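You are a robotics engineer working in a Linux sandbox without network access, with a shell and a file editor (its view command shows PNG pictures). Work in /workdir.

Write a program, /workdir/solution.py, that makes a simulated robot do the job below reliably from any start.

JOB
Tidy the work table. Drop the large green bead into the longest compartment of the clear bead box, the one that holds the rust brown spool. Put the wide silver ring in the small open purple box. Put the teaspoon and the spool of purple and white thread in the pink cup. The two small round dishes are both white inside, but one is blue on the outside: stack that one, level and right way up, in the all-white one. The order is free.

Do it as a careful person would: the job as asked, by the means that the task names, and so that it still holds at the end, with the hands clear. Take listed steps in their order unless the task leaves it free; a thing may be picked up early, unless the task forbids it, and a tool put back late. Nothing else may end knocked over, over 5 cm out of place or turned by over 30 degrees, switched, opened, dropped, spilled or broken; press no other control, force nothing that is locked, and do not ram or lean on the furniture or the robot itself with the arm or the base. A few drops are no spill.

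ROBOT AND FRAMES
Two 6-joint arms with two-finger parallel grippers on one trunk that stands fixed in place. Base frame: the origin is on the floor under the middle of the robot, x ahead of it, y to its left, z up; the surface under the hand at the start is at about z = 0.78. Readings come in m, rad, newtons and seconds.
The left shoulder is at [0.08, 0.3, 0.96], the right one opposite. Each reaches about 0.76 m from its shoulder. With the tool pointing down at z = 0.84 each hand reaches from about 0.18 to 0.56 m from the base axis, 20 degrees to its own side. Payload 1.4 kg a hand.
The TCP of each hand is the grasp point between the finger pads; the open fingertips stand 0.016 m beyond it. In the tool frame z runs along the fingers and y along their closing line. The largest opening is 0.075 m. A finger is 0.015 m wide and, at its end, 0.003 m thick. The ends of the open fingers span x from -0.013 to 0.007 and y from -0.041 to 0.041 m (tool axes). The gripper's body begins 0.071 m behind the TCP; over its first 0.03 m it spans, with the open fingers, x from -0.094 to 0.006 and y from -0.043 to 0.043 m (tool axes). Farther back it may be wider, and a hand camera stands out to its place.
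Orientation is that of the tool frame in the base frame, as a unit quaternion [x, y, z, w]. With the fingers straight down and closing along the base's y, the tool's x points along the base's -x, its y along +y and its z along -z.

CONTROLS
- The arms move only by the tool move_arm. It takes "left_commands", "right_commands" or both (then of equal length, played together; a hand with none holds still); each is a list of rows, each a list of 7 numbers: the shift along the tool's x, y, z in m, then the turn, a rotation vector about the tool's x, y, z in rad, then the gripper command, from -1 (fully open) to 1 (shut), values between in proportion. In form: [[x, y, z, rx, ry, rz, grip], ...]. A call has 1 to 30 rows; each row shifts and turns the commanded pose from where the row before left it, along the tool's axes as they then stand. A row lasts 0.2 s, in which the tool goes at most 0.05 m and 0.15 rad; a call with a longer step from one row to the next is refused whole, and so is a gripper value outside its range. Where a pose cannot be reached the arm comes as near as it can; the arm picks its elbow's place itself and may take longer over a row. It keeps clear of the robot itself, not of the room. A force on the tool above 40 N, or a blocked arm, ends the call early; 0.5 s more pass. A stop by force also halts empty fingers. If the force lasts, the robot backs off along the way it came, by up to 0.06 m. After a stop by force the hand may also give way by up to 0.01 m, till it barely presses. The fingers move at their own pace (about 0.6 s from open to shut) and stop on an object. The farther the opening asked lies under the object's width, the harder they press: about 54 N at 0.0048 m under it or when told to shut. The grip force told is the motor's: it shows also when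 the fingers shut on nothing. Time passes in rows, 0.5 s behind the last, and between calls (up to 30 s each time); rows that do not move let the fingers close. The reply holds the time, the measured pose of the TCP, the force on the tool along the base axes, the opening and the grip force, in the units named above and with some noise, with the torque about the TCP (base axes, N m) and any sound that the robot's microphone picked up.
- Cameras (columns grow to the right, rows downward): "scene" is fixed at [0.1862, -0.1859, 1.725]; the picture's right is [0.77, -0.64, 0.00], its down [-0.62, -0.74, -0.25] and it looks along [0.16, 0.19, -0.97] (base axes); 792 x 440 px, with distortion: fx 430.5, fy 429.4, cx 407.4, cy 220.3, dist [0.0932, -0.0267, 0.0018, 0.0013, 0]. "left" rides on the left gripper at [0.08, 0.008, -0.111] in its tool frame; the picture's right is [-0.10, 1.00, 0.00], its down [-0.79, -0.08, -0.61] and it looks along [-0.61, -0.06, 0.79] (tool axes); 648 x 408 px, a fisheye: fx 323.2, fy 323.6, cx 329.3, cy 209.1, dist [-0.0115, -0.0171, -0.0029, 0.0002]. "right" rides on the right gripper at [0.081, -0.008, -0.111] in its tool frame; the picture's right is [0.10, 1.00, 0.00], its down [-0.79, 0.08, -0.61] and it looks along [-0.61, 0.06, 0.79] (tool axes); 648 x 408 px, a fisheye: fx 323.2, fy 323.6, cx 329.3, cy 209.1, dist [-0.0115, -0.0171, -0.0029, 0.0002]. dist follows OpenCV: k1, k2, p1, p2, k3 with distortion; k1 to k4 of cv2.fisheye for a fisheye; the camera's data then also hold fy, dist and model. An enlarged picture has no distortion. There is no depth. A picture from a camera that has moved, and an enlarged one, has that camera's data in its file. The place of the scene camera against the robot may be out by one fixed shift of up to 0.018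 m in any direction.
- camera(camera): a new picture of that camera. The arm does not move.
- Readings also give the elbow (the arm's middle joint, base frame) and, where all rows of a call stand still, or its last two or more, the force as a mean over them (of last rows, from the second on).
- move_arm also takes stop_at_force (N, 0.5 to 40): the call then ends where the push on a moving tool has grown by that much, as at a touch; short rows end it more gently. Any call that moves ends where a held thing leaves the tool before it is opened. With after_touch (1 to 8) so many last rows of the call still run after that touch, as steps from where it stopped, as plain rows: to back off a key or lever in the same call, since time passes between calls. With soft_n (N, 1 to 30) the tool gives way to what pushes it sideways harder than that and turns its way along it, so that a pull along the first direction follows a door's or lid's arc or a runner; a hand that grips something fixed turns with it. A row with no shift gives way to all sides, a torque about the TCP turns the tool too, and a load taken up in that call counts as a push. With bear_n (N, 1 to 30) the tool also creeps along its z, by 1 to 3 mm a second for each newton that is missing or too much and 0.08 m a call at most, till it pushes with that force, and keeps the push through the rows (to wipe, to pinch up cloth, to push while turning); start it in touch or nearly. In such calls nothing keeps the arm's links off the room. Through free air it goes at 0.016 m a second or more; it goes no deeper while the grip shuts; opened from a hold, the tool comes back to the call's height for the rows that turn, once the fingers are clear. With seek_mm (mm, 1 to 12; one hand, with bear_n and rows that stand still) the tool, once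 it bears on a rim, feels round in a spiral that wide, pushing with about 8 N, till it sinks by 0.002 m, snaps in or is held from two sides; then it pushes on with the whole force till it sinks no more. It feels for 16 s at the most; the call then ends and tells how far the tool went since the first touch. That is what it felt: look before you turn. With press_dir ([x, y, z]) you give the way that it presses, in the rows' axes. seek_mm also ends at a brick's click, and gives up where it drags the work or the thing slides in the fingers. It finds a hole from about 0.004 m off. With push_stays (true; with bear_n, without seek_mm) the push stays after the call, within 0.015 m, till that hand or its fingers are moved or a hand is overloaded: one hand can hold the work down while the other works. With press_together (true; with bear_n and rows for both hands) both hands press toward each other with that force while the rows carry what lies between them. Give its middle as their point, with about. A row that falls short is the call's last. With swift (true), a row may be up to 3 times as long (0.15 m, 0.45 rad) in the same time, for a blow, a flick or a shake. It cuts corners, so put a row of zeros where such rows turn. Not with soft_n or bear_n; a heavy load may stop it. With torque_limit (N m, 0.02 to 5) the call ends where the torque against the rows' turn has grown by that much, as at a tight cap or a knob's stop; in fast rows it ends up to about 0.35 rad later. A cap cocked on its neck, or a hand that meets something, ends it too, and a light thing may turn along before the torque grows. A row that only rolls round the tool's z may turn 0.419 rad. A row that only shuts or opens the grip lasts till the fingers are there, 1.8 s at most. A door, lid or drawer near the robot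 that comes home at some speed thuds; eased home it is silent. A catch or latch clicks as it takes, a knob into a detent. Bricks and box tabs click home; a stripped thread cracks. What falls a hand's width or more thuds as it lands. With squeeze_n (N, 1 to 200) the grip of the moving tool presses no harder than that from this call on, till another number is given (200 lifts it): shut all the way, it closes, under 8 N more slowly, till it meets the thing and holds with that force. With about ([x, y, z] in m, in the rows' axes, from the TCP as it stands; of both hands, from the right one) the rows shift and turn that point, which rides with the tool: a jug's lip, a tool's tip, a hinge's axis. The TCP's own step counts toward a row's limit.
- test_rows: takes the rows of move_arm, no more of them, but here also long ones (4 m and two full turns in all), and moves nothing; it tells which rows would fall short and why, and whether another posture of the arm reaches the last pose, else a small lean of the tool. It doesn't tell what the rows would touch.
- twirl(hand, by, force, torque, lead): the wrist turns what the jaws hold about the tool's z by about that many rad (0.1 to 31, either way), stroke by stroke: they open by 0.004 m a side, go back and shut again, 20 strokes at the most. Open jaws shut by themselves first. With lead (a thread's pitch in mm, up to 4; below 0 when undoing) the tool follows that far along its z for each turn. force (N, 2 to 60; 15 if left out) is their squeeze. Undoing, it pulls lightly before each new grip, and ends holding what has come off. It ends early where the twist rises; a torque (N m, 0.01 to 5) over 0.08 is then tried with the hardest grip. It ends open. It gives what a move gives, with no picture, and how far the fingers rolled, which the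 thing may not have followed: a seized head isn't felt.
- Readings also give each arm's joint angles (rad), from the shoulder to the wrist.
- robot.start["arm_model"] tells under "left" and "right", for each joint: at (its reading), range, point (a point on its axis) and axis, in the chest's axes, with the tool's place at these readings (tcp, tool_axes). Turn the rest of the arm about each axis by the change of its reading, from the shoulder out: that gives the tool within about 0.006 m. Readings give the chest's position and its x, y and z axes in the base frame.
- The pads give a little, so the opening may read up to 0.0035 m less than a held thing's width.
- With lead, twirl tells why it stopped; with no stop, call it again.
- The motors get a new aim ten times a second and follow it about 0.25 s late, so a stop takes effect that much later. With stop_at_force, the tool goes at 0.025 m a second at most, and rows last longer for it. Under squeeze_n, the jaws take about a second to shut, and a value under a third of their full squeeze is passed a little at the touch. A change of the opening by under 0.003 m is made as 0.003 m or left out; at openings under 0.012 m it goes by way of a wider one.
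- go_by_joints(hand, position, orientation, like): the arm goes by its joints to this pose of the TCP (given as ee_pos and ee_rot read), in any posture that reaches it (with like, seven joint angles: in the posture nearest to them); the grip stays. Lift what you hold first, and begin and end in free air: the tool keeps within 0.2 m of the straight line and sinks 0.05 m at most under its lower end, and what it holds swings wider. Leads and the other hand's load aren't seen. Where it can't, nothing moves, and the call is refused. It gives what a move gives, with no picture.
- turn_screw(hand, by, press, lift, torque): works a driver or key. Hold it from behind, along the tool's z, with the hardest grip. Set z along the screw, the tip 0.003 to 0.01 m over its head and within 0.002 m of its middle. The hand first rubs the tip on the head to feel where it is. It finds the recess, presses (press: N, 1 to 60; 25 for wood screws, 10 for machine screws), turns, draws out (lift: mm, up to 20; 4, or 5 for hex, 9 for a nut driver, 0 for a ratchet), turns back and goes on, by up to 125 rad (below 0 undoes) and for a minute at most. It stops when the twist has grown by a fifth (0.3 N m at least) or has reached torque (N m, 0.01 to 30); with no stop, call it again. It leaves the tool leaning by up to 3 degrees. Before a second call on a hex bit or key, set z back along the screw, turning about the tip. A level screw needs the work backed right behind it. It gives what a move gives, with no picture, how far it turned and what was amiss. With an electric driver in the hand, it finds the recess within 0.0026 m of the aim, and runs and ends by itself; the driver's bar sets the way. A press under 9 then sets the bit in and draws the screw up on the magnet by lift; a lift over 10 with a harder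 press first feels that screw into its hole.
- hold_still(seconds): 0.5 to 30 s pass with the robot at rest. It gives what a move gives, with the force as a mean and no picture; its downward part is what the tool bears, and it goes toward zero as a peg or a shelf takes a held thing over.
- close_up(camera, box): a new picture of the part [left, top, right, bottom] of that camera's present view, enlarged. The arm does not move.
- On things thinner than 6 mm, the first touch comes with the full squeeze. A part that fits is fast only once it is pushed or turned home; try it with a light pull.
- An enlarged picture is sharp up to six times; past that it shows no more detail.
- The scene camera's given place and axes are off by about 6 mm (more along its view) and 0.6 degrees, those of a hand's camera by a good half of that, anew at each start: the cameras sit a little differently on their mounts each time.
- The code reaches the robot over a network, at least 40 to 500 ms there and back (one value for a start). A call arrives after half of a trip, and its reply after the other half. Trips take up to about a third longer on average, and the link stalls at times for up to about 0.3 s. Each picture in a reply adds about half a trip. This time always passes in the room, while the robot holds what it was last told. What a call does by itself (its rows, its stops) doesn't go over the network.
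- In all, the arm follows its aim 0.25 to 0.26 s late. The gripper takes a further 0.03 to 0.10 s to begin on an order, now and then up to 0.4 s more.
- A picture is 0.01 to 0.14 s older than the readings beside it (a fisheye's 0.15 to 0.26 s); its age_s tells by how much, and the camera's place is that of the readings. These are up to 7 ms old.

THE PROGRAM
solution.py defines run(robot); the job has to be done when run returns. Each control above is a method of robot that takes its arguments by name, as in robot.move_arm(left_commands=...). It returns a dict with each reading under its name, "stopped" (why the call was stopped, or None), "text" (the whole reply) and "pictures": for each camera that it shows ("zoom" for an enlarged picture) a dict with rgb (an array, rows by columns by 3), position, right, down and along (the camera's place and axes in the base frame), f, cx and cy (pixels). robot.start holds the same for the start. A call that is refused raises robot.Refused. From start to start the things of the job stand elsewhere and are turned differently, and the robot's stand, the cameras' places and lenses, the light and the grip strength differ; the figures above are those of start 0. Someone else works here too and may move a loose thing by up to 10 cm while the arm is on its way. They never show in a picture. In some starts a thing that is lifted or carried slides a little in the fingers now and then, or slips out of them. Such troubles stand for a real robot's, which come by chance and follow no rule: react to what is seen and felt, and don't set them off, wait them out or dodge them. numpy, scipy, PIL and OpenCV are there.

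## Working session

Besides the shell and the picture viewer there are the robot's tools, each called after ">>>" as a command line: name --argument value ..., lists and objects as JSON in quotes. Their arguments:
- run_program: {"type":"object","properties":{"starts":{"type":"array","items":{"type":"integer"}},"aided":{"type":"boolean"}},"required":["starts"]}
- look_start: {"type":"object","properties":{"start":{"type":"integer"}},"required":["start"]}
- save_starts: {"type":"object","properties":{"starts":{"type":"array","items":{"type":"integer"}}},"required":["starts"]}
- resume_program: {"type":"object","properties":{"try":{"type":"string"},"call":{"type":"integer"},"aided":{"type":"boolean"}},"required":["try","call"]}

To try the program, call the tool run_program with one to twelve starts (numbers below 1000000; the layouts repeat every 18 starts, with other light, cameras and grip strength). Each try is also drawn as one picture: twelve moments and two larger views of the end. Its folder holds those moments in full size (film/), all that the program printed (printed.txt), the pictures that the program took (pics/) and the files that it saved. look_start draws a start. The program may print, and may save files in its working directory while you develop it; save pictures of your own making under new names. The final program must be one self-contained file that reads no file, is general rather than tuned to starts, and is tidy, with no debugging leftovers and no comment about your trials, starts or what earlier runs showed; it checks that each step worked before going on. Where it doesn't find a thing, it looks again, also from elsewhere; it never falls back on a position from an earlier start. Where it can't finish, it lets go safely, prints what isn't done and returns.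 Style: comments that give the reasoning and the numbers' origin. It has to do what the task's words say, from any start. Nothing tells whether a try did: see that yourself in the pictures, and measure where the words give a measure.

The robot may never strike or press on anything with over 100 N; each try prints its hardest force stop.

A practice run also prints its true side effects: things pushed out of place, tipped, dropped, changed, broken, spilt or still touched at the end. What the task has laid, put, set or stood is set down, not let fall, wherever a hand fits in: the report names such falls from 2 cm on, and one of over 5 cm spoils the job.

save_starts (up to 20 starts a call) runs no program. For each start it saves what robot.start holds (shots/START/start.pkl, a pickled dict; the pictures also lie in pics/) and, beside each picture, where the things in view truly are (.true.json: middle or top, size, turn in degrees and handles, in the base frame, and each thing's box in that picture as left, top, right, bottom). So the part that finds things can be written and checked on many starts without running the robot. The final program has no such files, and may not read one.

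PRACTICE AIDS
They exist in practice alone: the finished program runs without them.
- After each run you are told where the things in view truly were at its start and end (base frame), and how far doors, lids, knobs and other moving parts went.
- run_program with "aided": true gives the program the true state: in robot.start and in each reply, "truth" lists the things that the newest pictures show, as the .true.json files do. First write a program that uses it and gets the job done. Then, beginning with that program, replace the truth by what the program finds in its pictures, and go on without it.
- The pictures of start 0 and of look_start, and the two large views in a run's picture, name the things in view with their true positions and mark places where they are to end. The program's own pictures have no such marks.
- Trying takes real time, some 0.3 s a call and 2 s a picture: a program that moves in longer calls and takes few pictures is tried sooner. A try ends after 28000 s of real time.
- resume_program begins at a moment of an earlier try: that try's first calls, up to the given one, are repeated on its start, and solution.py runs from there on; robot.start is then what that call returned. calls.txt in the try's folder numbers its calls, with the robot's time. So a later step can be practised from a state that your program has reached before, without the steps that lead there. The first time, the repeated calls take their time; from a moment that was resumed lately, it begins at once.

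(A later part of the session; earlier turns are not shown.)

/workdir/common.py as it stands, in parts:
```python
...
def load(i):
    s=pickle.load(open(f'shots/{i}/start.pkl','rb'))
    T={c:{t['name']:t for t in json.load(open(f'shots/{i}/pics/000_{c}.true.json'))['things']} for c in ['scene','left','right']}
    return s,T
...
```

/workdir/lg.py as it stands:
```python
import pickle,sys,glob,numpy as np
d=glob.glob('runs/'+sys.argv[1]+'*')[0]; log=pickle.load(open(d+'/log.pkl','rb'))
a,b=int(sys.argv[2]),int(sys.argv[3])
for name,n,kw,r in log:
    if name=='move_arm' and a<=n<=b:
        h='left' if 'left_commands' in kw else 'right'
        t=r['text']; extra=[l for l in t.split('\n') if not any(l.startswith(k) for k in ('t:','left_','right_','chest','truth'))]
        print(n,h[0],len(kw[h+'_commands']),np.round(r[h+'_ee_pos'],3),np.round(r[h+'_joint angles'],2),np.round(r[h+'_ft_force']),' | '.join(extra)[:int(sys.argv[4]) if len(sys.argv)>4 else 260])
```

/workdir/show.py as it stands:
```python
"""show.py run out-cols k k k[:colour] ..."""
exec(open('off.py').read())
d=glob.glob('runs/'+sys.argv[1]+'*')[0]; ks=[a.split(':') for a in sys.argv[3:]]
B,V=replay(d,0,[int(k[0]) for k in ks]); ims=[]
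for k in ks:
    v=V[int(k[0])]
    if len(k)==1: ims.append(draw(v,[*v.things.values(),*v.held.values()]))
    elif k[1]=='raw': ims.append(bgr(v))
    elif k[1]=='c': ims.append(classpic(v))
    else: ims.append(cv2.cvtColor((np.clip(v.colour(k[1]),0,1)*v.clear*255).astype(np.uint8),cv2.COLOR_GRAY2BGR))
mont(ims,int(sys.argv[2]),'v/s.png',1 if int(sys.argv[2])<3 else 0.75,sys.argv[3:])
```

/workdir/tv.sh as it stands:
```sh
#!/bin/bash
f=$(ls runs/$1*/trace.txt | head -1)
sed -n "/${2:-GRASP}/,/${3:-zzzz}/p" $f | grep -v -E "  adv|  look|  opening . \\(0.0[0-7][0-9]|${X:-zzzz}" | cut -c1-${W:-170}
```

>>> run_program --starts '[13,8,0,1,3,4]' --aided true

```text
start 13: the program ran to its end; ended at 518 s after 259 calls; force stops 0; side effects: none; picture: runs/019_start13/film.png
truly, at the start (base frame, m): large green ceramic bead middle [0.592, 0.038, 0.787], turned 128.0 degrees; long cell of the bead box top [0.76, 0.1, 0.786], turned -90.0 degrees; wide silver ring middle [0.583, 0.325, 0.783], turned 5.0 degrees; flat bracelet box middle [0.433, 0.162, 0.793], turned 172.0 degrees; bead spoon middle [0.436, 0.055, 0.787], turned -20.0 degrees; weighing cup middle [0.494, -0.125, 0.818], turned -9.0 degrees; spool of purple and white waxed thread middle [0.399, -0.017, 0.799], turned -176.0 degrees; dish for finished pieces middle [0.758, -0.185, 0.814], turned -90.0 degrees; trinket dish middle [0.463, -0.292, 0.792], turned -112.0 degrees; bead scale tare button middle [0.654, -0.24, 0.803], slid to -0.0 (shut 0.0, open 0.002); start key of the ultrasonic cleaner middle [0.683, -0.39, 0.831], slid to -0.0 (shut 0.0, open 0.002); silver flower link middle [0.709, 0.199, 0.789], turned -114.0 degrees; silver flower link middle [0.711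, 0.207, 0.787], turned -10.0 degrees; silver flower link middle [0.708, 0.185, 0.787], turned -48.0 degrees; silver flower link middle [0.722, 0.206, 0.788], turned -42.0 degrees; silver flower link middle [0.719, 0.195, 0.788], turned -70.0 degrees
truly, at the end (base frame, m): large green ceramic bead middle [0.769, 0.008, 0.795], turned -42.0 degrees; long cell of the bead box top [0.76, 0.1, 0.786], turned -90.0 degrees; wide silver ring middle [0.433, 0.162, 0.786], turned -13.0 degrees; flat bracelet box middle [0.433, 0.162, 0.793], turned 171.0 degrees; bead spoon middle [0.513, -0.095, 0.85], turned -130.0 degrees; weighing cup middle [0.494, -0.125, 0.818], turned -9.0 degrees; spool of purple and white waxed thread middle [0.491, -0.129, 0.829], turned -169.0 degrees; dish for finished pieces middle [0.466, -0.293, 0.803], turned -134.0 degrees; trinket dish middle [0.461, -0.291, 0.792], turned -110.0 degrees; lid middle [0.665, -0.54, 0.874], turned -90.0 degrees; lid middle [0.665, -0.635, 0.874], turned -90.0 degrees; jar of wooden beads middle [0.665, -0.54, 0.829], turned -90.0 degrees
truly, parts that move: bead scale tare button slides from 0 (shut) to 2 (open) mm: -0 at the start, -0 to -0 on the way, -0 at the end; start key of the ultrasonic cleaner slides from 0 (shut) to 2 (open) mm: -0 at the start, -0 to -0 on the way, -0 at the end; lid of the ultrasonic cleaner turns from 0 (shut) to 102 (open) degrees: -0 at the start, -0 to -0 on the way, -0 at the end; start key of the UV lamp slides from 0 (shut) to 2 (open) mm: -0 at the start, -0 to -0 on the way, -0 at the end
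The bead is in the bead box.
The ring is in the purple box.
The blue dish is in the white dish.
The spool is in the cup.
The spoon is in the cup.
calls 259 cpu 80

start 8: the program ran to its end; ended at 435 s after 271 calls; force stops 0; side effects: none; picture: runs/019_start8/film.png
truly, at the start (base frame, m): large green ceramic bead middle [0.456, 0.15, 0.787], turned -104.0 degrees; long cell of the bead box top [0.71, 0.05, 0.786], turned -90.0 degrees; wide silver ring middle [0.449, 0.286, 0.783], turned 88.0 degrees; flat bracelet box middle [0.366, 0.165, 0.793], turned -30.0 degrees; bead spoon middle [0.454, -0.008, 0.787], turned -157.0 degrees; weighing cup middle [0.455, -0.184, 0.818], turned -174.0 degrees; spool of purple and white waxed thread middle [0.318, -0.095, 0.799], turned -86.0 degrees; dish for finished pieces middle [0.708, -0.235, 0.814], turned -90.0 degrees; trinket dish middle [0.452, -0.351, 0.792], turned 107.0 degrees; bead scale tare button middle [0.604, -0.29, 0.803], slid to -0.0 (shut 0.0, open 0.002); start key of the ultrasonic cleaner middle [0.633, -0.44, 0.831], slid to -0.0 (shut 0.0, open 0.002); bead scale middle [0.69, -0.235, 0.793], turned -90.0 degrees; silver flower link middle [0.659, 0.149, 0.789], turned -114.0 degrees; silver flower link middle [0.658, 0.135, 0.787], turned -48.0 degrees; silver flower link middle [0.672, 0.156, 0.788], turned -42.0 degrees; silver flower link middle [0.669, 0.145, 0.788], turned -70.0 degrees
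truly, at the end (base frame, m): large green ceramic bead middle [0.705, 0.004, 0.795], turned -91.0 degrees; long cell of the bead box top [0.71, 0.05, 0.786], turned -90.0 degrees; wide silver ring middle [0.364, 0.163, 0.786], turned -121.0 degrees; flat bracelet box middle [0.366, 0.165, 0.793], turned -30.0 degrees; bead spoon middle [0.454, -0.22, 0.85], turned 104.0 degrees; weighing cup middle [0.455, -0.184, 0.818], turned -174.0 degrees; spool of purple and white waxed thread middle [0.456, -0.179, 0.829], turned 20.0 degrees; dish for finished pieces middle [0.456, -0.353, 0.803], turned -112.0 degrees; trinket dish middle [0.451, -0.351, 0.792], turned 105.0 degrees; lid middle [0.615, -0.59, 0.874], turned -90.0 degrees; jar of wooden beads middle [0.615, -0.59, 0.829], turned -90.0 degrees; start key of the ultrasonic cleaner middle [0.633, -0.44, 0.831], slid to -0.0 (shut 0.0, open 0.002)
truly, parts that move: bead scale tare button slides from 0 (shut) to 2 (open) mm: -0 at the start, -0 to -0 on the way, -0 at the end; start key of the ultrasonic cleaner slides from 0 (shut) to 2 (open) mm: -0 at the start, -0 to -0 on the way, -0 at the end; start key of the UV lamp slides from 0 (shut) to 2 (open) mm: -0 at the start, -0 to -0 on the way, -0 at the end; lid of the ultrasonic cleaner turns from 0 (shut) to 102 (open) degrees: -0 at the start, -0 to -0 on the way, -0 at the end; tray of the UV lamp slides from 0 (shut) to 92 (open) mm: 0 at the start, 0 to 0 on the way, 0 at the end
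The bead is in the bead box.
The ring is in the purple box.
The blue dish is in the white dish.
The spool is in the cup.
The spoon is in the cup.
calls 271 cpu 90

start 0: the program ran to its end; ended at 428 s after 253 calls; force stops 0; side effects: none; picture: runs/019_start0/film.png
truly, at the start (base frame, m): large green ceramic bead middle [0.419, 0.223, 0.787], turned -47.0 degrees; long cell of the bead box top [0.66, 0.15, 0.786], turned -90.0 degrees; wide silver ring middle [0.439, 0.352, 0.783], turned 33.0 degrees; flat bracelet box middle [0.338, 0.222, 0.793], turned -162.0 degrees; bead spoon middle [0.318, 0.094, 0.787], turned -19.0 degrees; weighing cup middle [0.462, -0.003, 0.818], turned -85.0 degrees; spool of purple and white waxed thread middle [0.334, -0.011, 0.799], turned 95.0 degrees; dish for finished pieces middle [0.658, -0.135, 0.814], turned -90.0 degrees; trinket dish middle [0.338, -0.169, 0.792], turned -166.0 degrees; start key of the ultrasonic cleaner middle [0.583, -0.34, 0.831], slid to -0.0 (shut 0.0, open 0.002); bead scale tare button middle [0.554, -0.19, 0.803], slid to -0.0 (shut 0.0, open 0.002); silver flower link middle [0.609, 0.249, 0.789], turned -114.0 degrees; silver flower link middle [0.608, 0.235, 0.787], turned -48.0 degrees; silver flower link middle [0.622, 0.256, 0.788], turned -42.0 degrees; lid middle [0.565, -0.49, 0.874], turned -90.0 degrees; jar of wooden beads middle [0.565, -0.49, 0.829], turned -90.0 degrees
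truly, at the end (base frame, m): large green ceramic bead middle [0.662, 0.086, 0.793], turned 17.0 degrees; long cell of the bead box top [0.66, 0.15, 0.786], turned -90.0 degrees; wide silver ring middle [0.337, 0.223, 0.786], turned 47.0 degrees; flat bracelet box middle [0.338, 0.222, 0.793], turned -162.0 degrees; bead spoon middle [0.487, -0.019, 0.853], turned 137.0 degrees; weighing cup middle [0.462, -0.003, 0.818], turned -85.0 degrees; spool of purple and white waxed thread middle [0.463, 0.002, 0.829], turned -168.0 degrees; dish for finished pieces middle [0.337, -0.17, 0.803], turned -37.0 degrees; trinket dish middle [0.336, -0.174, 0.792], turned -167.0 degrees; lid middle [0.565, -0.49, 0.874], turned -90.0 degrees; lid middle [0.565, -0.585, 0.874], turned -90.0 degrees; jar of wooden beads middle [0.565, -0.49, 0.829], turned -90.0 degrees; jar of turquoise glass beads middle [0.565, -0.585, 0.829], turned -90.0 degrees; start key of the ultrasonic cleaner middle [0.583, -0.34, 0.831], slid to -0.0 (shut 0.0, open 0.002)
truly, parts that move: start key of the ultrasonic cleaner slides from 0 (shut) to 2 (open) mm: -0 at the start, -0 to -0 on the way, -0 at the end; bead scale tare button slides from 0 (shut) to 2 (open) mm: -0 at the start, -0 to -0 on the way, -0 at the end; lid of the ultrasonic cleaner turns from 0 (shut) to 102 (open) degrees: -0 at the start, -0 to -0 on the way, -0 at the end; start key of the UV lamp slides from 0 (shut) to 2 (open) mm: -0 at the start, -0 to -0 on the way, -0 at the end; tray of the UV lamp slides from 0 (shut) to 92 (open) mm: 0 at the start, 0 to 0 on the way, 0 at the end
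The bead is in the bead box.
The ring is in the purple box.
The blue dish is in the white dish.
The spool is in the cup.
The spoon is in the cup.
calls 253 cpu 90

start 1: the program ran to its end; ended at 630 s after 377 calls; force stops 0; side effects: none; picture: runs/019_start1/film.png
truly, at the start (base frame, m): large green ceramic bead middle [0.443, 0.047, 0.787], turned -102.0 degrees; long cell of the bead box top [0.66, 0.1, 0.786], turned -90.0 degrees; wide silver ring middle [0.458, 0.284, 0.783], turned -92.0 degrees; flat bracelet box middle [0.374, 0.21, 0.793], turned -48.0 degrees; bead spoon middle [0.312, 0.058, 0.787], turned 5.0 degrees; weighing cup middle [0.436, -0.024, 0.818], turned 176.0 degrees; spool of purple and white waxed thread middle [0.333, -0.04, 0.799], turned 86.0 degrees; dish for finished pieces middle [0.658, -0.185, 0.814], turned -90.0 degrees; trinket dish middle [0.392, -0.229, 0.792], turned -148.0 degrees; bead scale tare button middle [0.554, -0.24, 0.803], slid to -0.0 (shut 0.0, open 0.002); start key of the ultrasonic cleaner middle [0.583, -0.39, 0.831], slid to -0.0 (shut 0.0, open 0.002); silver flower link middle [0.609, 0.199, 0.789], turned -114.0 degrees; silver flower link middle [0.608, 0.185, 0.787], turned -48.0 degrees; silver flower link middle [0.622, 0.206, 0.788], turned -42.0 degrees; ultrasonic cleaner middle [0.666, -0.39, 0.833], turned -90.0 degrees; bead scale middle [0.64, -0.185, 0.793], turned -90.0 degrees
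truly, at the end (base frame, m): large green ceramic bead middle [0.65, 0.033, 0.795], turned 102.0 degrees; long cell of the bead box top [0.66, 0.1, 0.786], turned -90.0 degrees; wide silver ring middle [0.32, 0.164, 0.786], turned -45.0 degrees; flat bracelet box middle [0.319, 0.163, 0.793], turned -48.0 degrees; bead spoon middle [0.42, -0.016, 0.853], turned 126.0 degrees; weighing cup middle [0.434, -0.024, 0.818], turned 178.0 degrees; spool of purple and white waxed thread middle [0.439, -0.03, 0.829], turned -16.0 degrees; dish for finished pieces middle [0.392, -0.228, 0.803], turned -70.0 degrees; trinket dish middle [0.392, -0.229, 0.792], turned -148.0 degrees; brass bangle middle [0.38, 0.7, 0.784], turned -90.0 degrees; lid middle [0.565, -0.54, 0.874], turned -90.0 degrees; lid middle [0.565, -0.635, 0.874], turned -90.0 degrees; jar of wooden beads middle [0.565, -0.54, 0.829], turned -90.0 degrees; jar of turquoise glass beads middle [0.565, -0.635, 0.829], turned -90.0 degrees; start key of the UV lamp middle [0.615, 0.525, 0.869], slid to -0.0 (shut 0.0, open 0.002); start key of the ultrasonic cleaner middle [0.583, -0.39, 0.831], slid to -0.0 (shut 0.0, open 0.002)
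truly, parts that move: bead scale tare button slides from 0 (shut) to 2 (open) mm: -0 at the start, -0 to -0 on the way, -0 at the end; start key of the ultrasonic cleaner slides from 0 (shut) to 2 (open) mm: -0 at the start, -0 to -0 on the way, -0 at the end; lid of the ultrasonic cleaner turns from 0 (shut) to 102 (open) degrees: -0 at the start, -0 to -0 on the way, -0 at the end; start key of the UV lamp slides from 0 (shut) to 2 (open) mm: -0 at the start, -0 to -0 on the way, -0 at the end; tray of the UV lamp slides from 0 (shut) to 92 (open) mm: 0 at the start, 0 to 0 on the way, 0 at the end
Setback with the bead: the bead is not where it was.
Setback with the spool: the left arm was stopped: stopped in row 7 (left hand): the held thing left the tool; the commanded pose is now the measured one.
Setback with the spool: the right arm was stopped: stopped in row 8 (right hand): the held thing left the tool; the commanded pose is now the measured one.
Setback with the spoon: the left arm was stopped: out of reach.
The bead is in the bead box.
The ring is in the purple box.
The blue dish is in the white dish.
The spool is in the cup.
The spoon is in the cup.
calls 377 cpu 124

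start 3: the program ran to its end; ended at 526 s after 322 calls; force stops 0; side effects: none; picture: runs/019_start3/film.png
truly, at the start (base frame, m): large green ceramic bead middle [0.524, 0.173, 0.787], turned -119.0 degrees; long cell of the bead box top [0.71, 0.05, 0.786], turned -90.0 degrees; wide silver ring middle [0.464, 0.306, 0.783], turned -63.0 degrees; flat bracelet box middle [0.387, 0.19, 0.793], turned 83.0 degrees; bead spoon middle [0.396, 0.009, 0.787], turned -178.0 degrees; weighing cup middle [0.507, -0.092, 0.818], turned -94.0 degrees; spool of purple and white waxed thread middle [0.407, -0.144, 0.799], turned 104.0 degrees; dish for finished pieces middle [0.708, -0.235, 0.814], turned -90.0 degrees; trinket dish middle [0.448, -0.39, 0.792], turned 179.0 degrees; bead scale tare button middle [0.604, -0.29, 0.803], slid to -0.0 (shut 0.0, open 0.002); start key of the ultrasonic cleaner middle [0.633, -0.44, 0.831], slid to -0.0 (shut 0.0, open 0.002); bead scale middle [0.69, -0.235, 0.793], turned -90.0 degrees; silver flower link middle [0.659, 0.149, 0.789], turned -114.0 degrees; start key of the UV lamp middle [0.665, 0.475, 0.869], slid to -0.0 (shut 0.0, open 0.002); silver flower link middle [0.658, 0.135, 0.787], turned -48.0 degrees; silver flower link middle [0.672, 0.156, 0.788], turned -42.0 degrees
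truly, at the end (base frame, m): large green ceramic bead middle [0.72, 0.04, 0.793], turned 26.0 degrees; long cell of the bead box top [0.71, 0.05, 0.786], turned -90.0 degrees; wide silver ring middle [0.387, 0.188, 0.786], turned 118.0 degrees; flat bracelet box middle [0.387, 0.19, 0.793], turned 83.0 degrees; bead spoon middle [0.54, -0.101, 0.852], turned 162.0 degrees; weighing cup middle [0.508, -0.092, 0.818], turned -94.0 degrees; spool of purple and white waxed thread middle [0.504, -0.092, 0.829], turned 82.0 degrees; dish for finished pieces middle [0.449, -0.39, 0.803], turned -78.0 degrees; trinket dish middle [0.448, -0.39, 0.792], turned 179.0 degrees; brass bangle middle [0.43, 0.65, 0.784], turned -90.0 degrees; lid middle [0.615, -0.59, 0.874], turned -90.0 degrees; jar of wooden beads middle [0.615, -0.59, 0.829], turned -90.0 degrees; lid middle [0.615, -0.685, 0.874], turned -90.0 degrees; start key of the ultrasonic cleaner middle [0.633, -0.44, 0.831], slid to -0.0 (shut 0.0, open 0.002); jar of turquoise glass beads middle [0.615, -0.685, 0.829], turned -90.0 degrees; start key of the UV lamp middle [0.665, 0.475, 0.869], slid to -0.0 (shut 0.0, open 0.002)
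truly, parts that move: bead scale tare button slides from 0 (shut) to 2 (open) mm: -0 at the start, -0 to -0 on the way, -0 at the end; start key of the ultrasonic cleaner slides from 0 (shut) to 2 (open) mm: -0 at the start, -0 to -0 on the way, -0 at the end; start key of the UV lamp slides from 0 (shut) to 2 (open) mm: -0 at the start, -0 to -0 on the way, -0 at the end; lid of the ultrasonic cleaner turns from 0 (shut) to 102 (open) degrees: -0 at the start, -0 to -0 on the way, -0 at the end
Setback with the spoon: the fingers have not closed on the spoon.
Setback with the spoon: the left arm was stopped: stopped in row 9 (left hand): the held thing left the tool; the commanded pose is now the measured one.
The bead is in the bead box.
The ring is in the purple box.
The blue dish is in the white dish.
The spool is in the cup.
The spoon is in the cup.
calls 322 cpu 94

start 4: the program ran to its end; ended at 462 s after 280 calls; force stops 0; side effects: none; picture: runs/019_start4/film.png
truly, at the start (base frame, m): large green ceramic bead middle [0.376, 0.097, 0.787], turned 56.0 degrees; long cell of the bead box top [0.66, 0.1, 0.786], turned -90.0 degrees; wide silver ring middle [0.336, 0.225, 0.783], turned -59.0 degrees; flat bracelet box middle [0.419, 0.222, 0.793], turned -177.0 degrees; bead spoon middle [0.286, 0.058, 0.787], turned 58.0 degrees; weighing cup middle [0.449, -0.061, 0.818], turned -78.0 degrees; spool of purple and white waxed thread middle [0.296, -0.082, 0.799], turned -116.0 degrees; dish for finished pieces middle [0.658, -0.185, 0.814], turned -90.0 degrees; trinket dish middle [0.336, -0.27, 0.792], turned 107.0 degrees; bead scale tare button middle [0.554, -0.24, 0.803], slid to -0.0 (shut 0.0, open 0.002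); start key of the ultrasonic cleaner middle [0.583, -0.39, 0.831], slid to -0.0 (shut 0.0, open 0.002); silver flower link middle [0.609, 0.199, 0.789], turned -114.0 degrees; silver flower link middle [0.608, 0.185, 0.787], turned -48.0 degrees; silver flower link middle [0.622, 0.206, 0.788], turned -42.0 degrees; ultrasonic cleaner middle [0.666, -0.39, 0.833], turned -90.0 degrees; bead scale middle [0.64, -0.185, 0.793], turned -90.0 degrees
truly, at the end (base frame, m): large green ceramic bead middle [0.668, 0.059, 0.793], turned -173.0 degrees; long cell of the bead box top [0.66, 0.1, 0.786], turned -90.0 degrees; wide silver ring middle [0.421, 0.222, 0.786], turned 134.0 degrees; flat bracelet box middle [0.419, 0.222, 0.793], turned -177.0 degrees; bead spoon middle [0.437, -0.088, 0.853], turned 58.0 degrees; weighing cup middle [0.449, -0.061, 0.818], turned -79.0 degrees; spool of purple and white waxed thread middle [0.452, -0.06, 0.829], turned 72.0 degrees; dish for finished pieces middle [0.335, -0.267, 0.803], turned -33.0 degrees; trinket dish middle [0.336, -0.27, 0.792], turned 107.0 degrees; brass bangle middle [0.38, 0.7, 0.784], turned -90.0 degrees; lid middle [0.565, -0.54, 0.874], turned -90.0 degrees; lid middle [0.565, -0.635, 0.874], turned -90.0 degrees; jar of wooden beads middle [0.565, -0.54, 0.829], turned -90.0 degrees; jar of turquoise glass beads middle [0.565, -0.635, 0.829], turned -90.0 degrees; start key of the UV lamp middle [0.615, 0.525, 0.869], slid to -0.0 (shut 0.0, open 0.002); start key of the ultrasonic cleaner middle [0.583, -0.39, 0.831], slid to -0.0 (shut 0.0, open 0.002)
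truly, parts that move: bead scale tare button slides from 0 (shut) to 2 (open) mm: -0 at the start, -0 to -0 on the way, -0 at the end; start key of the ultrasonic cleaner slides from 0 (shut) to 2 (open) mm: -0 at the start, -0 to -0 on the way, -0 at the end; lid of the ultrasonic cleaner turns from 0 (shut) to 102 (open) degrees: -0 at the start, -0 to -0 on the way, -0 at the end; start key of the UV lamp slides from 0 (shut) to 2 (open) mm: -0 at the start, -0 to -0 on the way, -0 at the end; tray of the UV lamp slides from 0 (shut) to 92 (open) mm: 0 at the start, 0 to 0 on the way, 0 at the end
The bead is in the bead box.
The ring is in the purple box.
The blue dish is in the white dish.
The spool is in the cup.
The spoon is in the cup.
calls 280 cpu 97
```

```bash
cd /workdir && W=170 X="PLACE|prospect|follow_up True" ./tv.sh 019_start1/ ; echo; W=170 X="prospect" ./tv.sh 019_start3 "GRASP spoon"
```

```text
202 p54 347.3 GRASP spoon -7 left [0.421 0.012 0.795] h-87 t9 camz+109 cpu1
206 p55 353.1 follow_up True spoon [0.396 0.009 0.787] c0.77 s0.71 err(-0.0 0.1 0.2) 0
210 p56 358.4 follow_up True spoon [0.396 0.009 0.787] c0.59 s0.75 err(-0.1 0.1 0.2) -0
217 p56 369.1   opening l (0.0, 25) 0.0016 58.7 [0.4207 0.0116 0.7963]
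217 p56 369.1 SETBACK in take the fingers have not closed on the spoon
224 p56 380.7 find_again spoon
230 p58 388.6 found True spoon [0.4   0.021 0.787] c0.71 s1.00 err(1.9 0.5 0.2) -2
232 p58 394.2 GRASP spoon -15 left [0.416 0.017 0.795] h-110 t9 camz+109 cpu1
236 p59 400.0 follow_up True spoon [0.398 0.021 0.787] c0.65 s0.86 err(0.5 1.0 0.2) -2
240 p60 405.4 follow_up True spoon [0.399 0.021 0.787] c0.48 s0.90 err(0.8 0.8 0.2) -2
247 p60 415.5   opening l (0.0, 25) 0.0062 41.0 [0.4168 0.019  0.7976]
248 p60 418.1 SETBACK in take the left arm was stopped: stopped in row 9 (left hand): the held thing left the tool; the commanded pose is now the measured one
253 p60 425.7 find_again spoon
259 p62 433.7 found True spoon [0.403 0.017 0.787] c0.75 s1.00 err(1.4 0.2 0.2) -0
261 p62 439.4 GRASP spoon -17 left [0.418 0.012 0.796] h-20 t9 camz+95 cpu1
265 p63 445.1 follow_up True spoon [0.402 0.018 0.787] c0.75 s0.64 err(-0.0 0.7 0.2) 0
269 p64 450.4 follow_up True spoon [0.403 0.017 0.787] c0.51 s0.81 err(1.1 0.3 0.2) -0
274 p64 458.9   opening l (0.0, 25) 0.0062 26.2 [0.4166 0.0125 0.7964]
275 p64 461.3 PLACE spoon -14 [ 0.54  -0.102  0.893] h-14 t85 camz-70 low0.810 held (15.6 -0.0 6.5) [ 0.98 -0.   -0.17] [-0.17  0.   -0.98] c0.00 open 0.0062 (1.4 -0.7 0.
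283 p67 471.2 follow_up True cup [ 0.507 -0.095  0.818] c0.85 s0.77 err(-0.3 -2.9 -0.5)
283 p67 471.2 PLACE spoon -15 [ 0.538 -0.103  0.893] h-14 t85 camz-70 low0.810 held (15.6 -0.0 6.5) [ 0.98 -0.   -0.17] [-0.17  0.   -0.98] c0.00 open 0.0062 (1.2 -2.6 6.
290 p70 478.9 PLACE spoon -14 [ 0.538 -0.103  0.893] h-14 t85 camz-70 low0.810 held (15.6 -0.0 6.5) [ 0.98 -0.   -0.17] [-0.17  0.   -0.98] c0.00 open 0.0062 (2.9 -1.7 5.
299 p73 489.2 HOLD moved 8.4 turn 1.7 spoon [ 0.557 -0.109  0.954] c0.67 s0.47 err(-2.0 -1.3 0.2) 5 tilt 73 75
299 p73 489.2 PLACE spoon -15 [ 0.539 -0.103  0.892] h-15 t86 camz-74 low0.802 held (23.4 -0.0 4.3) [ 0.98 -0.   -0.2 ] [-0.2   0.   -0.98] c0.00 open 0.0062 (-2.0 -1.3 0
306 p76 497.4 HOLD moved 1.6 turn 0.9 spoon [ 0.561 -0.109  0.929] c0.75 s0.55 err(0.1 -1.2 -1.6) 5 tilt 76 76
306 p76 497.4 PLACE spoon -12 [ 0.539 -0.103  0.892] h-15 t85 camz-72 low0.802 held (23.5 -0.0 4.7) [ 0.98 -0.   -0.19] [-0.19  0.   -0.98] c0.00 open 0.0062 (0.1 -1.2 -1
314 p77 510.1 RELEASE spoon [ 0.542 -0.104  0.869] c0.00 s0.00 err(-2.9 -4.3 -2.9) 5 low0.803 tilt 76
318 p78 515.8 follow_up True cup [ 0.506 -0.096  0.818] c0.82 s0.75 err(-1.5 -3.6 -0.5)
318 p78 515.8 DONE spoon True spoon [ 0.536 -0.099  0.852] c0.00 s0.00 err(-4.3 1.9 -0.3) 4ls: cannot access 'runs/019_start1/*/trace.txt': No such file or directory
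```

```bash
cd /workdir && cat > tv.sh <<'EOF'
#!/bin/bash
f=runs/$1/trace.txt
[ -f $f ] || f=$(ls runs/$1*/trace.txt | head -1)
sed -n "/${2:-GRASP}/,/${3:-zzzz}/p" $f | grep -v -E "  adv|  look|  opening . \\(0.0[0-7][0-9]|${X:-zzzz}" | cut -c1-${W:-170}
EOF
W=150 X="PLACE|prospect" ./tv.sh 019_start1; sed -n '/GRASP spoon/,/SETBACK/p' runs/019_start3/trace.txt | head -16 | cut -c1-150
```

```text
 48 p22  79.3 GRASP bead -6 left [0.443 0.044 0.797] h0 t0 camz+111 cpu4
 52 p23 114.1 follow_up True bead [0.444 0.048 0.787] c0.87 s1.00 err(0.9 0.5 0.0)
 54 p24 117.3 follow_up False bead [0.444 0.048 0.787] c0.87 s1.00 err(0.9 0.5 0.0)
 54 p24 117.3 SETBACK in take the bead is not where it was
 57 p24 124.7 find_again bead
 63 p26 132.4 found True bead [0.444 0.046 0.787] c0.99 s1.00 err(0.8 -0.6 0.0)
 65 p26 137.5 GRASP bead -7 left [0.444 0.046 0.798] h-105 t12 camz+125 cpu4
 69 p27 146.5 follow_up True bead [0.444 0.046 0.787] c0.98 s1.00 err(1.0 -0.7 0.0)
 71 p28 149.6 follow_up True bead [0.444 0.046 0.787] c0.98 s1.00 err(0.6 -0.7 0.0)
 81 p28 163.2   opening l (0.0, 25) 0.0175 22.6 [0.443  0.0457 0.7985]
 85 p29 171.1 follow_up True bead box [0.66  0.1   0.784] c0.77 s1.00 err(0.3 0.3 -2.0) -0
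 91 p31 181.6 RELEASE bead [0.658 0.036 0.826] c0.00 s0.00 err(0.2 -3.3 -1.1) low0.817 tilt 60
 99 p33 194.3 follow_up True bead box [0.66  0.1   0.784] c0.77 s1.00 err(0.3 0.3 -2.0) -0
 99 p33 194.3 DONE bead True bead [0.651 0.032 0.793] c0.86 s1.00 err(0.6 -1.4 -2.0)
101 p33 200.9 GRASP ring -2 left [0.459 0.285 0.796] h0 t0 camz+111 cpu3
105 p34 209.3 follow_up True ring [0.459 0.283 0.784] c0.74 s1.00 err(0.7 -1.0 1.5)
109 p35 214.6 follow_up True ring [0.458 0.283 0.784] c0.79 s1.00 err(0.5 -1.2 1.5)
114 p35 222.3   opening l (0.0, 25) 0.027 23.0 [0.4602 0.2831 0.7964]
118 p36 227.7 NOTICED purple box [0.32  0.162 0.793] c0.80 s1.00 err(1.1 -1.0 0.0) -1
118 p36 227.7 follow_up True purple box [0.32  0.162 0.793] c0.80 s1.00 err(1.1 -1.0 0.0) -1
121 p37 232.1 follow_up True purple box [0.318 0.165 0.793] c0.92 s0.89 err(-1.1 1.6 0.0) -1
130 p39 243.5 RELEASE ring [0.318 0.166 0.796] c0.00 s0.00 err(-0.3 0.8 1.4) low0.787 tilt 34
138 p41 254.8 follow_up True purple box [0.32  0.163 0.793] c0.84 s1.00 err(1.1 -0.2 0.0) -0
138 p41 254.8 DONE ring True ring [0.32  0.163 0.788] c0.67 s1.00 err(0.5 -0.8 1.5)
140 p41 259.1 GRASP blue dish 4 right [ 0.601 -0.197  0.826] h15 t47 camz+74 cpu0
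141 p41 260.4   opening r (0.02,) 0.0203 0.1 [ 0.2521 -0.5246  0.9809]
144 p42 263.7 follow_up True blue dish [ 0.659 -0.186  0.827] c0.95 s1.00 err(0.9 -1.5 13.3)
148 p43 268.9 follow_up True blue dish [ 0.655 -0.187  0.827] c0.88 s0.89 err(-3.0 -1.5 13.3)
154 p43 278.3   opening r (0.0, 45) 0.0097 45.8 [ 0.5994 -0.1966  0.8273]
158 p44 283.5 HOLD moved 5.9 turn 1.4 blue dish [ 0.395 -0.232  0.877] c0.77 s0.00 err(1.5 -1.8 13.9) tilt 2 3
158 p44 283.5 follow_up True white dish [ 0.392 -0.23   0.792] c0.79 s1.00 err(0.2 -1.2 0.0)
161 p45 287.4 HOLD moved 1.3 turn 0.3 blue dish [ 0.392 -0.23   0.843] c0.74 s0.00 err(1.1 -1.5 12.9) tilt 0 0
165 p46 292.5 RELEASE blue dish [ 0.393 -0.231  0.818] c0.00 s0.00 err(1.6 -1.8 13.2) low0.794 tilt 0
173 p48 302.2 DONE blue dish True blue dish [ 0.393 -0.23   0.816] c0.68 s0.00 err(1.4 -1.8 12.6)
175 p48 306.1 GRASP spool -3 left [ 0.336 -0.004  0.806] h-94 t34 camz+47 cpu5
179 p49 316.6 follow_up True spool [ 0.334 -0.041  0.799] c0.73 s1.00 err(0.6 -1.2 0.0) -1
182 p50 320.7 follow_up True spool [ 0.334 -0.037  0.799] c0.64 s1.00 err(0.9 2.7 0.0) -1
186 p50 327.8   opening l (0.0, 25) 0.0377 21.6 [ 0.3365 -0.      0.8053]
187 p50 330.5 SETBACK in take the left arm was stopped: stopped in row 7 (left hand): the held thing left the tool; the commanded pose is now the meas
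192 p50 339.1 find_again spool
198 p52 345.8 found True spool [ 0.331 -0.038  0.799] c0.88 s1.00 err(0.4 -0.9 0.0) 0
200 p52 350.0 GRASP spool -4 right [ 0.328 -0.075  0.806] h84 t34 camz+47 cpu5
204 p53 360.5 follow_up True spool [ 0.331 -0.038  0.799] c0.89 s1.00 err(0.5 -0.5 0.0) 0
206 p54 363.6 follow_up True spool [ 0.332 -0.037  0.799] c0.87 s1.00 err(1.0 0.1 0.0) 0
211 p54 372.1   opening r (0.0, 25) 0.038 22.0 [ 0.3279 -0.0747  0.8042]
212 p54 374.6 SETBACK in take the right arm was stopped: stopped in row 8 (right hand): the held thing left the tool; the commanded pose is now the me
217 p54 382.7 find_again spool
223 p56 389.6 found True spool [ 0.328 -0.049  0.799] c0.89 s1.00 err(0.2 -1.2 0.0) 1
225 p56 393.9 GRASP spool -3 right [ 0.327 -0.026  0.805] h-50 t27 camz+124 cpu6
229 p57 404.9 follow_up True spool [ 0.328 -0.049  0.799] c0.86 s1.00 err(0.4 -0.8 0.0) 0
231 p58 408.1 follow_up True spool [ 0.328 -0.047  0.799] c0.77 s1.00 err(0.4 0.5 0.0) 0
237 p58 417.0   opening r (0.0, 25) 0.0377 22.2 [ 0.3279 -0.0251  0.8048]
244 p60 428.5 HOLD moved 1.1 turn 1.1 spool [ 0.438 -0.027  0.932] c0.73 s0.83 err(0.1 1.5 2.5) -5 tilt 84 85
244 p60 428.5 follow_up True cup [ 0.439 -0.029  0.818] c0.80 s1.00 err(3.2 -4.7 -0.5)
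250 p62 434.8 HOLD moved 4.2 turn 3.5 spool [ 0.444 -0.028  0.908] c0.73 s0.80 err(1.0 1.9 1.0) -5 tilt 81 85
258 p63 447.2 RELEASE spool [ 0.444 -0.03   0.838] c0.00 s0.00 err(-0.3 3.3 -1.2) -30 low0.791 tilt 89
260 p63 450.8 NO WAY right [ 0.375 -0.053  0.911] h139 t11 camz+94
266 p65 459.1 follow_up True cup [ 0.438 -0.025  0.818] c0.68 s0.75 err(0.9 0.6 -0.5)
266 p65 459.1 DONE spool True spool [ 0.442 -0.032  0.83 ] c0.00 s0.00 err(0.3 -0.2 0.5) 66
270 p65 467.4 GRASP spoon -4 left [0.292 0.056 0.795] h0 t0 camz+111 cpu0
274 p66 472.7 follow_up True spoon [0.312 0.057 0.787] c0.78 s1.00 err(0.0 -0.6 0.2) 0
277 p67 476.9 follow_up True spoon [0.312 0.057 0.787] c0.78 s1.00 err(0.3 -0.6 0.2) 0
284 p67 486.9   opening l (0.0, 25) 0.0063 32.4 [0.2925 0.0553 0.7962]
291 p69 498.6 follow_up True cup [ 0.437 -0.026  0.818] c0.79 s0.77 err(-0.1 -0.3 -0.5)
299 p71 509.0 SETBACK in advance the left arm was stopped: out of reach
314 p73 530.9 RELEASE spoon [0.312 0.056 0.787] c0.00 s0.00 err(1.4 0.5 0.1) 1 low0.781 tilt 0
318 p73 538.1 find_again spoon
324 p75 545.7 found True spoon [0.312 0.056 0.787] c0.72 s1.00 err(0.7 0.0 0.2) 1
326 p75 550.9 GRASP spoon -5 right [0.284 0.053 0.795] h0 t0 camz+111 cpu1
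330 p76 557.3 follow_up True spoon [0.311 0.056 0.787] c0.76 s1.00 err(0.4 -0.2 0.2) 0
334 p77 562.5 follow_up True spoon [0.312 0.056 0.787] c0.76 s1.00 err(0.7 0.1 0.2) 0
338 p77 569.6   opening r (0.0, 25) 0.0067 41.9 [0.284  0.0523 0.7946]
345 p79 583.5 follow_up True cup [ 0.439 -0.025  0.818] c0.88 s0.81 err(2.2 1.3 -0.5)
358 p84 597.8 HOLD moved 5.6 turn 2.3 spoon [ 0.432 -0.019  0.961] c0.72 s0.80 err(1.8 1.1 2.5) 1 tilt 77 76
362 p86 602.0 HOLD moved 2.3 turn 1.4 spoon [ 0.43  -0.02   0.931] c0.67 s0.80 err(2.5 0.0 2.7) 1 tilt 74 73
369 p87 612.2 RELEASE spoon [ 0.429 -0.018  0.87 ] c0.00 s0.00 err(1.7 2.2 2.8) 0 low0.803 tilt 75
373 p88 617.8 follow_up True cup [ 0.435 -0.023  0.818] c0.87 s0.78 err(1.3 0.9 -0.5)
373 p88 617.8 DONE spoon True spoon [0.444 0.012 0.856] c0.00 s0.00 err(24.4 28.2 3.0) 124
202 p54 347.3 GRASP spoon -7 left [0.421 0.012 0.795] h-87 t9 camz+109 cpu1
203 p54 349.1   opening l (0.028,) 0.0275 0.0 [0.2485 0.5251 0.9836]
206 p55 353.1   look l (1.1 1.9 -1.0)
206 p55 353.1 follow_up True spoon [0.396 0.009 0.787] c0.77 s0.71 err(-0.0 0.1 0.2) 0
209 p55 358.4   adv l (-2.1 0.8 -0.7) lead (3.9 -1.7 2.9) z0.8315 F [ 1. -1. -0.]
210 p56 358.4   look l (0.4 2.2 -1.3)
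210 p56 358.4 follow_up True spoon [0.396 0.009 0.787] c0.59 s0.75 err(-0.1 0.1 0.2) -0
211 p56 360.6   adv l (1.0 -0.5 -0.2) lead (-1.0 -0.5 -1.3) z0.8309 F [-1.  1. -0.]
213 p56 363.5   adv l (-0.2 0.2 1.3) lead (0.4 -0.5 -0.0) z0.8034 F [ 4. -4. -1.]
216 p56 367.2   adv l (-1.1 1.0 -3.5) lead (-3.5 2.1 -12.8) z0.7982 F [ 4. -2.  6.]
217 p56 369.1   opening l (0.0, 25) 0.0016 58.7 [0.4207 0.0116 0.7963]
217 p56 369.1 SETBACK in take the fingers have not closed on the spoon
232 p58 394.2 GRASP spoon -15 left [0.416 0.017 0.795] h-110 t9 camz+109 cpu1
233 p58 396.0   opening l (0.028,) 0.0277 0.2 [0.2471 0.5237 0.9823]
236 p59 400.0   look l (1.7 1.2 -1.1)
236 p59 400.0 follow_up True spoon [0.398 0.021 0.787] c0.65 s0.86 err(0.5 1.0 0.2) -2
```

```bash
cd /workdir && grep -h -E "GRASP spool|left the tool|HOLD.* spool|opening . \(0.0, 25\) 0.03" runs/01[5-9]_*/trace.txt | cut -c1-125 | awk '/GRASP/{printf "\n%s %s %s %s %s | ", $6,$7,$(NF-3),$(NF-2),$(NF-1)} /opening/{printf "op %s %s ",$8,$9} /left the tool/{printf "LEFT "} /HOLD/{printf "turn %s ",$8}'; echo; grep -c "left the tool" runs/01[5-9]_*/trace.txt; python3 show.py 019_start1 2 22:raw 23:raw
```

```text
-24 left h-113 t21 camz+114 | op 0.0376 23.1 turn 0.5 turn 1.1 LEFT 
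0 right h3 t39 camz+34 | op 0.038 23.3 turn 3.0 turn 0.9 
-inf right h48 t26 camz+63 | op 0.0378 22.5 
-2 right h78 t19 camz+132 | op 0.0378 23.0 LEFT 
-2 right h79 t20 camz+132 | op 0.0378 21.9 turn 0.6 turn 0.2 
7 right h84 t34 camz+137 | op 0.0378 20.5 turn 4.4 turn 2.2 
-20 right h-11 t22 camz+76 | op 0.0378 25.0 turn 8.8 turn 0.3 LEFT 
7 right h93 t34 camz+137 | op 0.038 21.6 turn 0.4 turn 4.2 turn 7.9 turn 8.6 turn 7.3 turn 2.9 
-2 right h94 t34 camz+47 | op 0.0378 20.9 turn 0.1 turn 0.2 
-3 left h-94 t34 camz+47 | op 0.0377 21.6 LEFT 
-4 right h84 t34 camz+47 | op 0.038 22.0 LEFT 
-3 right h-50 t27 camz+124 | op 0.0377 22.2 turn 1.1 turn 3.5 
0 right h4 t39 camz+34 | op 0.0378 20.9 turn 3.8 turn 1.2 
7 right h104 t34 camz+137 | op 0.0382 22.5 turn 3.1 turn 0.2 LEFT 
7 left h-116 t27 camz+135 | op 0.038 22.1 turn 0.7 turn 0.8 
7 right h93 t34 camz+137 | op 0.0382 22.0 turn 1.5 turn 3.1 turn 1.1 turn 1.0 
runs/018_start11/trace.txt:0
runs/018_start13/trace.txt:1
runs/018_start2/trace.txt:1
runs/018_start5/trace.txt:0
runs/018_start7/trace.txt:1
runs/018_start8/trace.txt:0
runs/019_start0/trace.txt:0
runs/019_start1/trace.txt:2
runs/019_start13/trace.txt:0
runs/019_start3/trace.txt:1
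runs/019_start4/trace.txt:0
runs/019_start8/trace.txt:0
```

View /workdir/v/s.png

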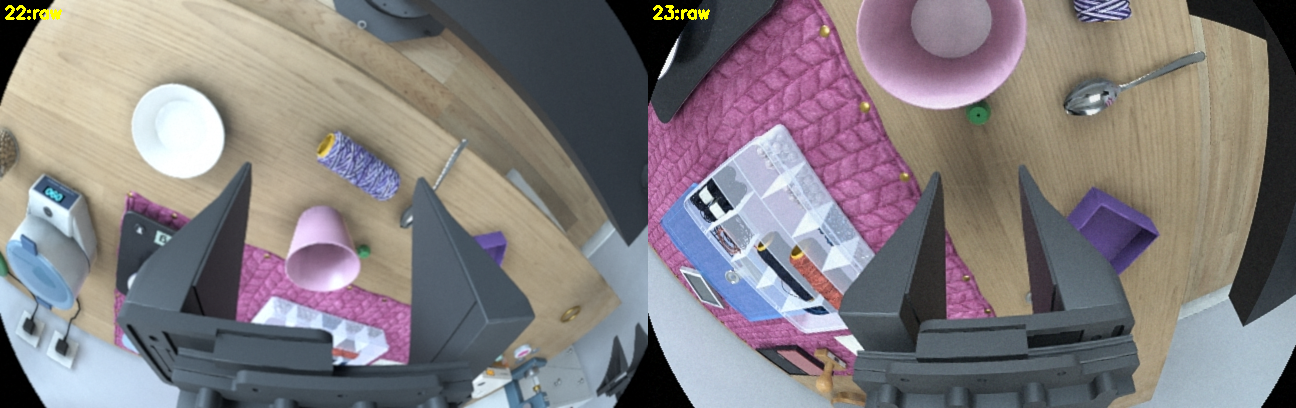

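```bash
cd /workdir && python3 show.py 019_start1 2 24:raw 50:raw 54:raw 58:raw; python3 lg.py 019_start1 296 300 | cut -c1-400
```

```text
298 l 3 [0.448 0.014 0.988] [0.27 0.81 0.   1.33 1.   0.24 1.58] [-4. -0.  0.] left joints allow a turn about the tool's z of: [1.396, -0.349]
299 l 6 [0.446 0.005 0.987] [0.29 0.78 0.   1.4  0.85 0.24 1.69] [ 6.  1. -1.] left hand out of reach, approached as far as the arm can: row 3 (row 3: the arm would meet the other arm; short by 0.004 m and 0.0 rad) | left joints allow a turn about the tool's z of: [0.0, -0.349]
300 l 3 [0.446 0.005 0.987] [0.29 0.78 0.   1.4  0.85 0.24 1.68] [ 6.  0. -0.] left joints allow a turn about the tool's z of: [0.0, -0.349]
```

View /workdir/v/s.png

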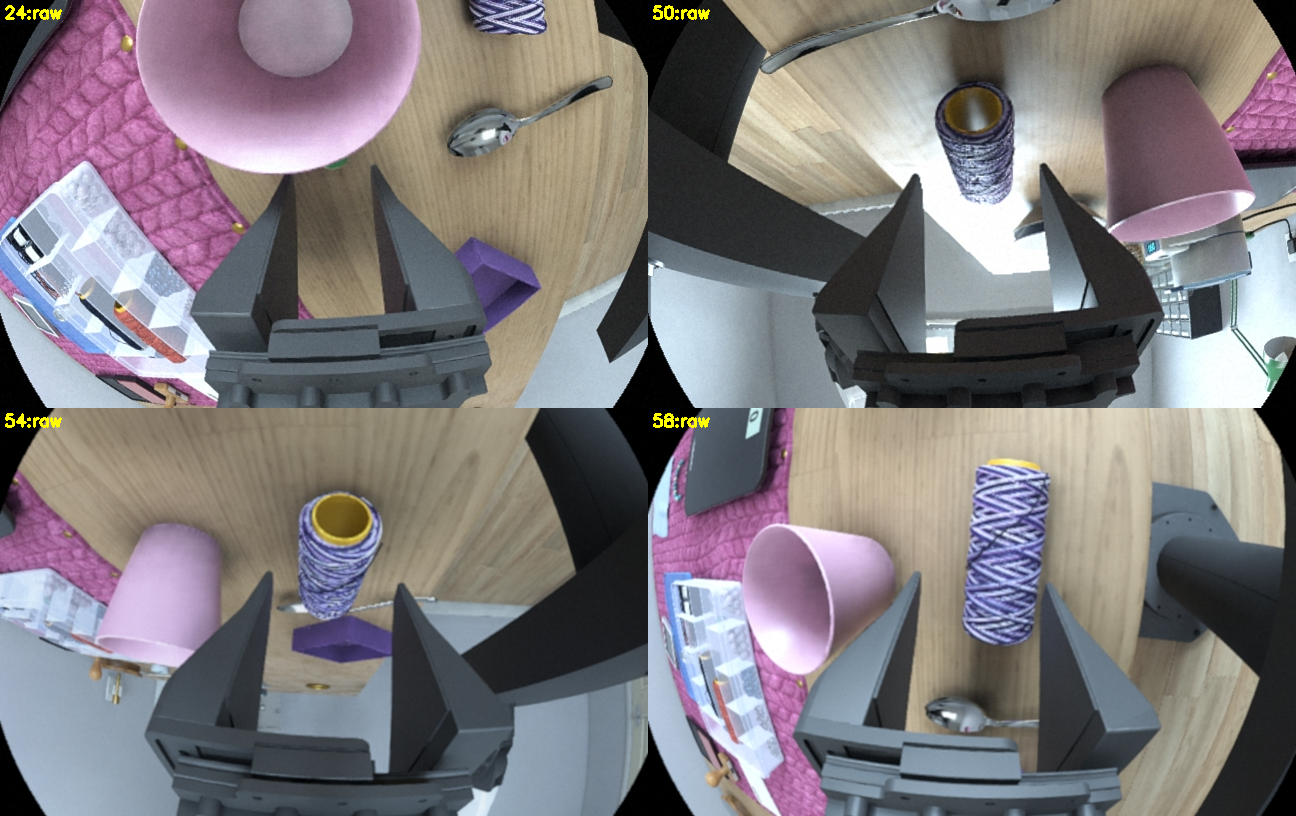

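```bash
cd /workdir && sed -n 184,189p runs/019_start1/calls.txt | cut -c1-300; python3 - <<'EOF'
import pickle,numpy as np
L=pickle.load(open('runs/019_start1/log.pkl','rb'))
n=0
for l in L:
    if l[0]=='note': continue
    n+=1
    if n in(186,187,211,212): print(n,l[0],{k:(np.round(v,4).tolist() if 'comm' in k else v) for k,v in l[2].items()} if isinstance(l[2],dict) else l[1], {k:l[3][k] for k in l[3] if k in('t','left_ee_pos','right_ee_pos','left_opening','right_opening','sound')}, l[3].get('text','')[-300:])
EOF
```

```text
184 324.8 s move_arm
185 326.0 s move_arm
186 327.8 s move_arm
187 330.5 s move_arm
188 331.7 s move_arm
189 332.5 s move_arm
186 move_arm {'left_commands': [[0.0028, 0.0002, 0.0042, -0.0028, -0.0025, 0.002, -0.4933], [0.0031, 0.0, 0.0044, 0.0, 0.0, -0.0, -0.4933], [0.0, 0.0, 0.0, 0.0, 0.0, 0.0, -0.4933]]} {'t': 326.0, 'left_ee_pos': [0.3343, -0.0012, 0.8061], 'left_opening': 0.056, 'right_ee_pos': [0.252, -0.5231, 0.9785], 'right_opening': 0.0187} 7
right_grip_force: 0.1
right_joint angles: [-0.838, 0.253, 0.0, 1.545, 1.346, 1.573, -0.141]
right_elbow: [0.1179, -0.3641, 1.216]
left joints allow a turn about the tool's z of: [1.222, -2.967]
chest position: [-0.0001, -0.0001, 0.96]
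chest axes: [[1.0, 0.0, 0.0], [0.0, 1.0, 0.0], [0.0, 0.0, 1.0]]
187 move_arm {'left_commands': [[0.0, 0.0, 0.0, 0.0, 0.0, 0.0, 1.0]], 'squeeze_n': 25} {'t': 327.8, 'left_ee_pos': [0.334, -0.0016, 0.8059], 'left_opening': 0.0377, 'right_ee_pos': [0.252, -0.5232, 0.9785], 'right_opening': 0.0187} 7
right_grip_force: 0.1
right_joint angles: [-0.838, 0.253, 0.0, 1.545, 1.346, 1.573, -0.141]
right_elbow: [0.1179, -0.3641, 1.216]
left joints allow a turn about the tool's z of: [1.222, -2.967]
chest position: [-0.0001, -0.0001, 0.96]
chest axes: [[1.0, 0.0, 0.0], [0.0, 1.0, 0.0], [0.0, 0.0, 1.0]]
211 move_arm {'right_commands': [[0.0026, 0.0014, 0.0012, -0.0041, 0.0048, 0.0035, -0.4933], [0.0052, 0.0027, 0.0026, -0.008, 0.0092, 0.0067, -0.4933], [0.0035, -0.0001, 0.0054, -0.0, -0.0, -0.0, -0.4933], [0.0018, -0.0, 0.0027, -0.0, -0.0, -0.0, -0.4933], [0.0, 0.0, 0.0, 0.0, 0.0, 0.0, -0.4933]]} {'t': 370.3, 'left_ee_pos': [0.2475, 0.5186, 0.9817], 'left_opening': 0.012, 'right_ee_pos': [0.3275, -0.0721, 0.803], 'right_opening': 0.0558} 0558
right_grip_force: 0.0
right_joint angles: [0.588, 0.33, 0.0, 2.246, 0.175, 1.143, -0.761]
right_elbow: [0.148, -0.2422, 1.21]
right joints allow a turn about the tool's z of: [2.967, -1.222]
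chest position: [-0.0001, -0.0001, 0.96]
chest axes: [[1.0, 0.0, 0.0], [0.0, 1.0, 0.0], [0.0, 0.0, 1.0]]
212 move_arm {'right_commands': [[0.0, 0.0, 0.0, 0.0, 0.0, 0.0, 1.0]], 'squeeze_n': 25} {'t': 372.1, 'left_ee_pos': [0.2475, 0.5186, 0.9818], 'left_opening': 0.012, 'right_ee_pos': [0.3269, -0.072, 0.8016], 'right_opening': 0.038} 38
right_grip_force: 22.0
right_joint angles: [0.588, 0.333, 0.0, 2.25, 0.168, 1.143, -0.761]
right_elbow: [0.148, -0.241, 1.2089]
right joints allow a turn about the tool's z of: [2.967, -1.222]
chest position: [-0.0001, -0.0001, 0.96]
chest axes: [[1.0, 0.0, 0.0], [0.0, 1.0, 0.0], [0.0, 0.0, 1.0]]
```

```bash
cd /workdir && cat > solution.py <<'EOF'
import numpy as np
from scipy.spatial.transform import Rotation
def run(robot):
    r=robot.start
    R=Rotation.from_quat(r['left_ee_rot']).as_matrix()
    up=R.T@np.array([0,0,1.])
    for k in range(7):
        r=robot.move_arm(left_commands=[[*(0.012*up),0,0,0,1]])
        c=robot.camera(camera='left')
        t=c['truth']
        t=t if isinstance(t,dict) else {x['name']:x for x in t}
        s=[v for n,v in t.items() if 'purple and white' in n]
        print(k,r['stopped'],r['left_ee_pos'],r['left_opening'],r['left_grip_force'],[(x.get('centre'),x.get('tilt')) for x in s])
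EOF
```

```text
(no output)
```

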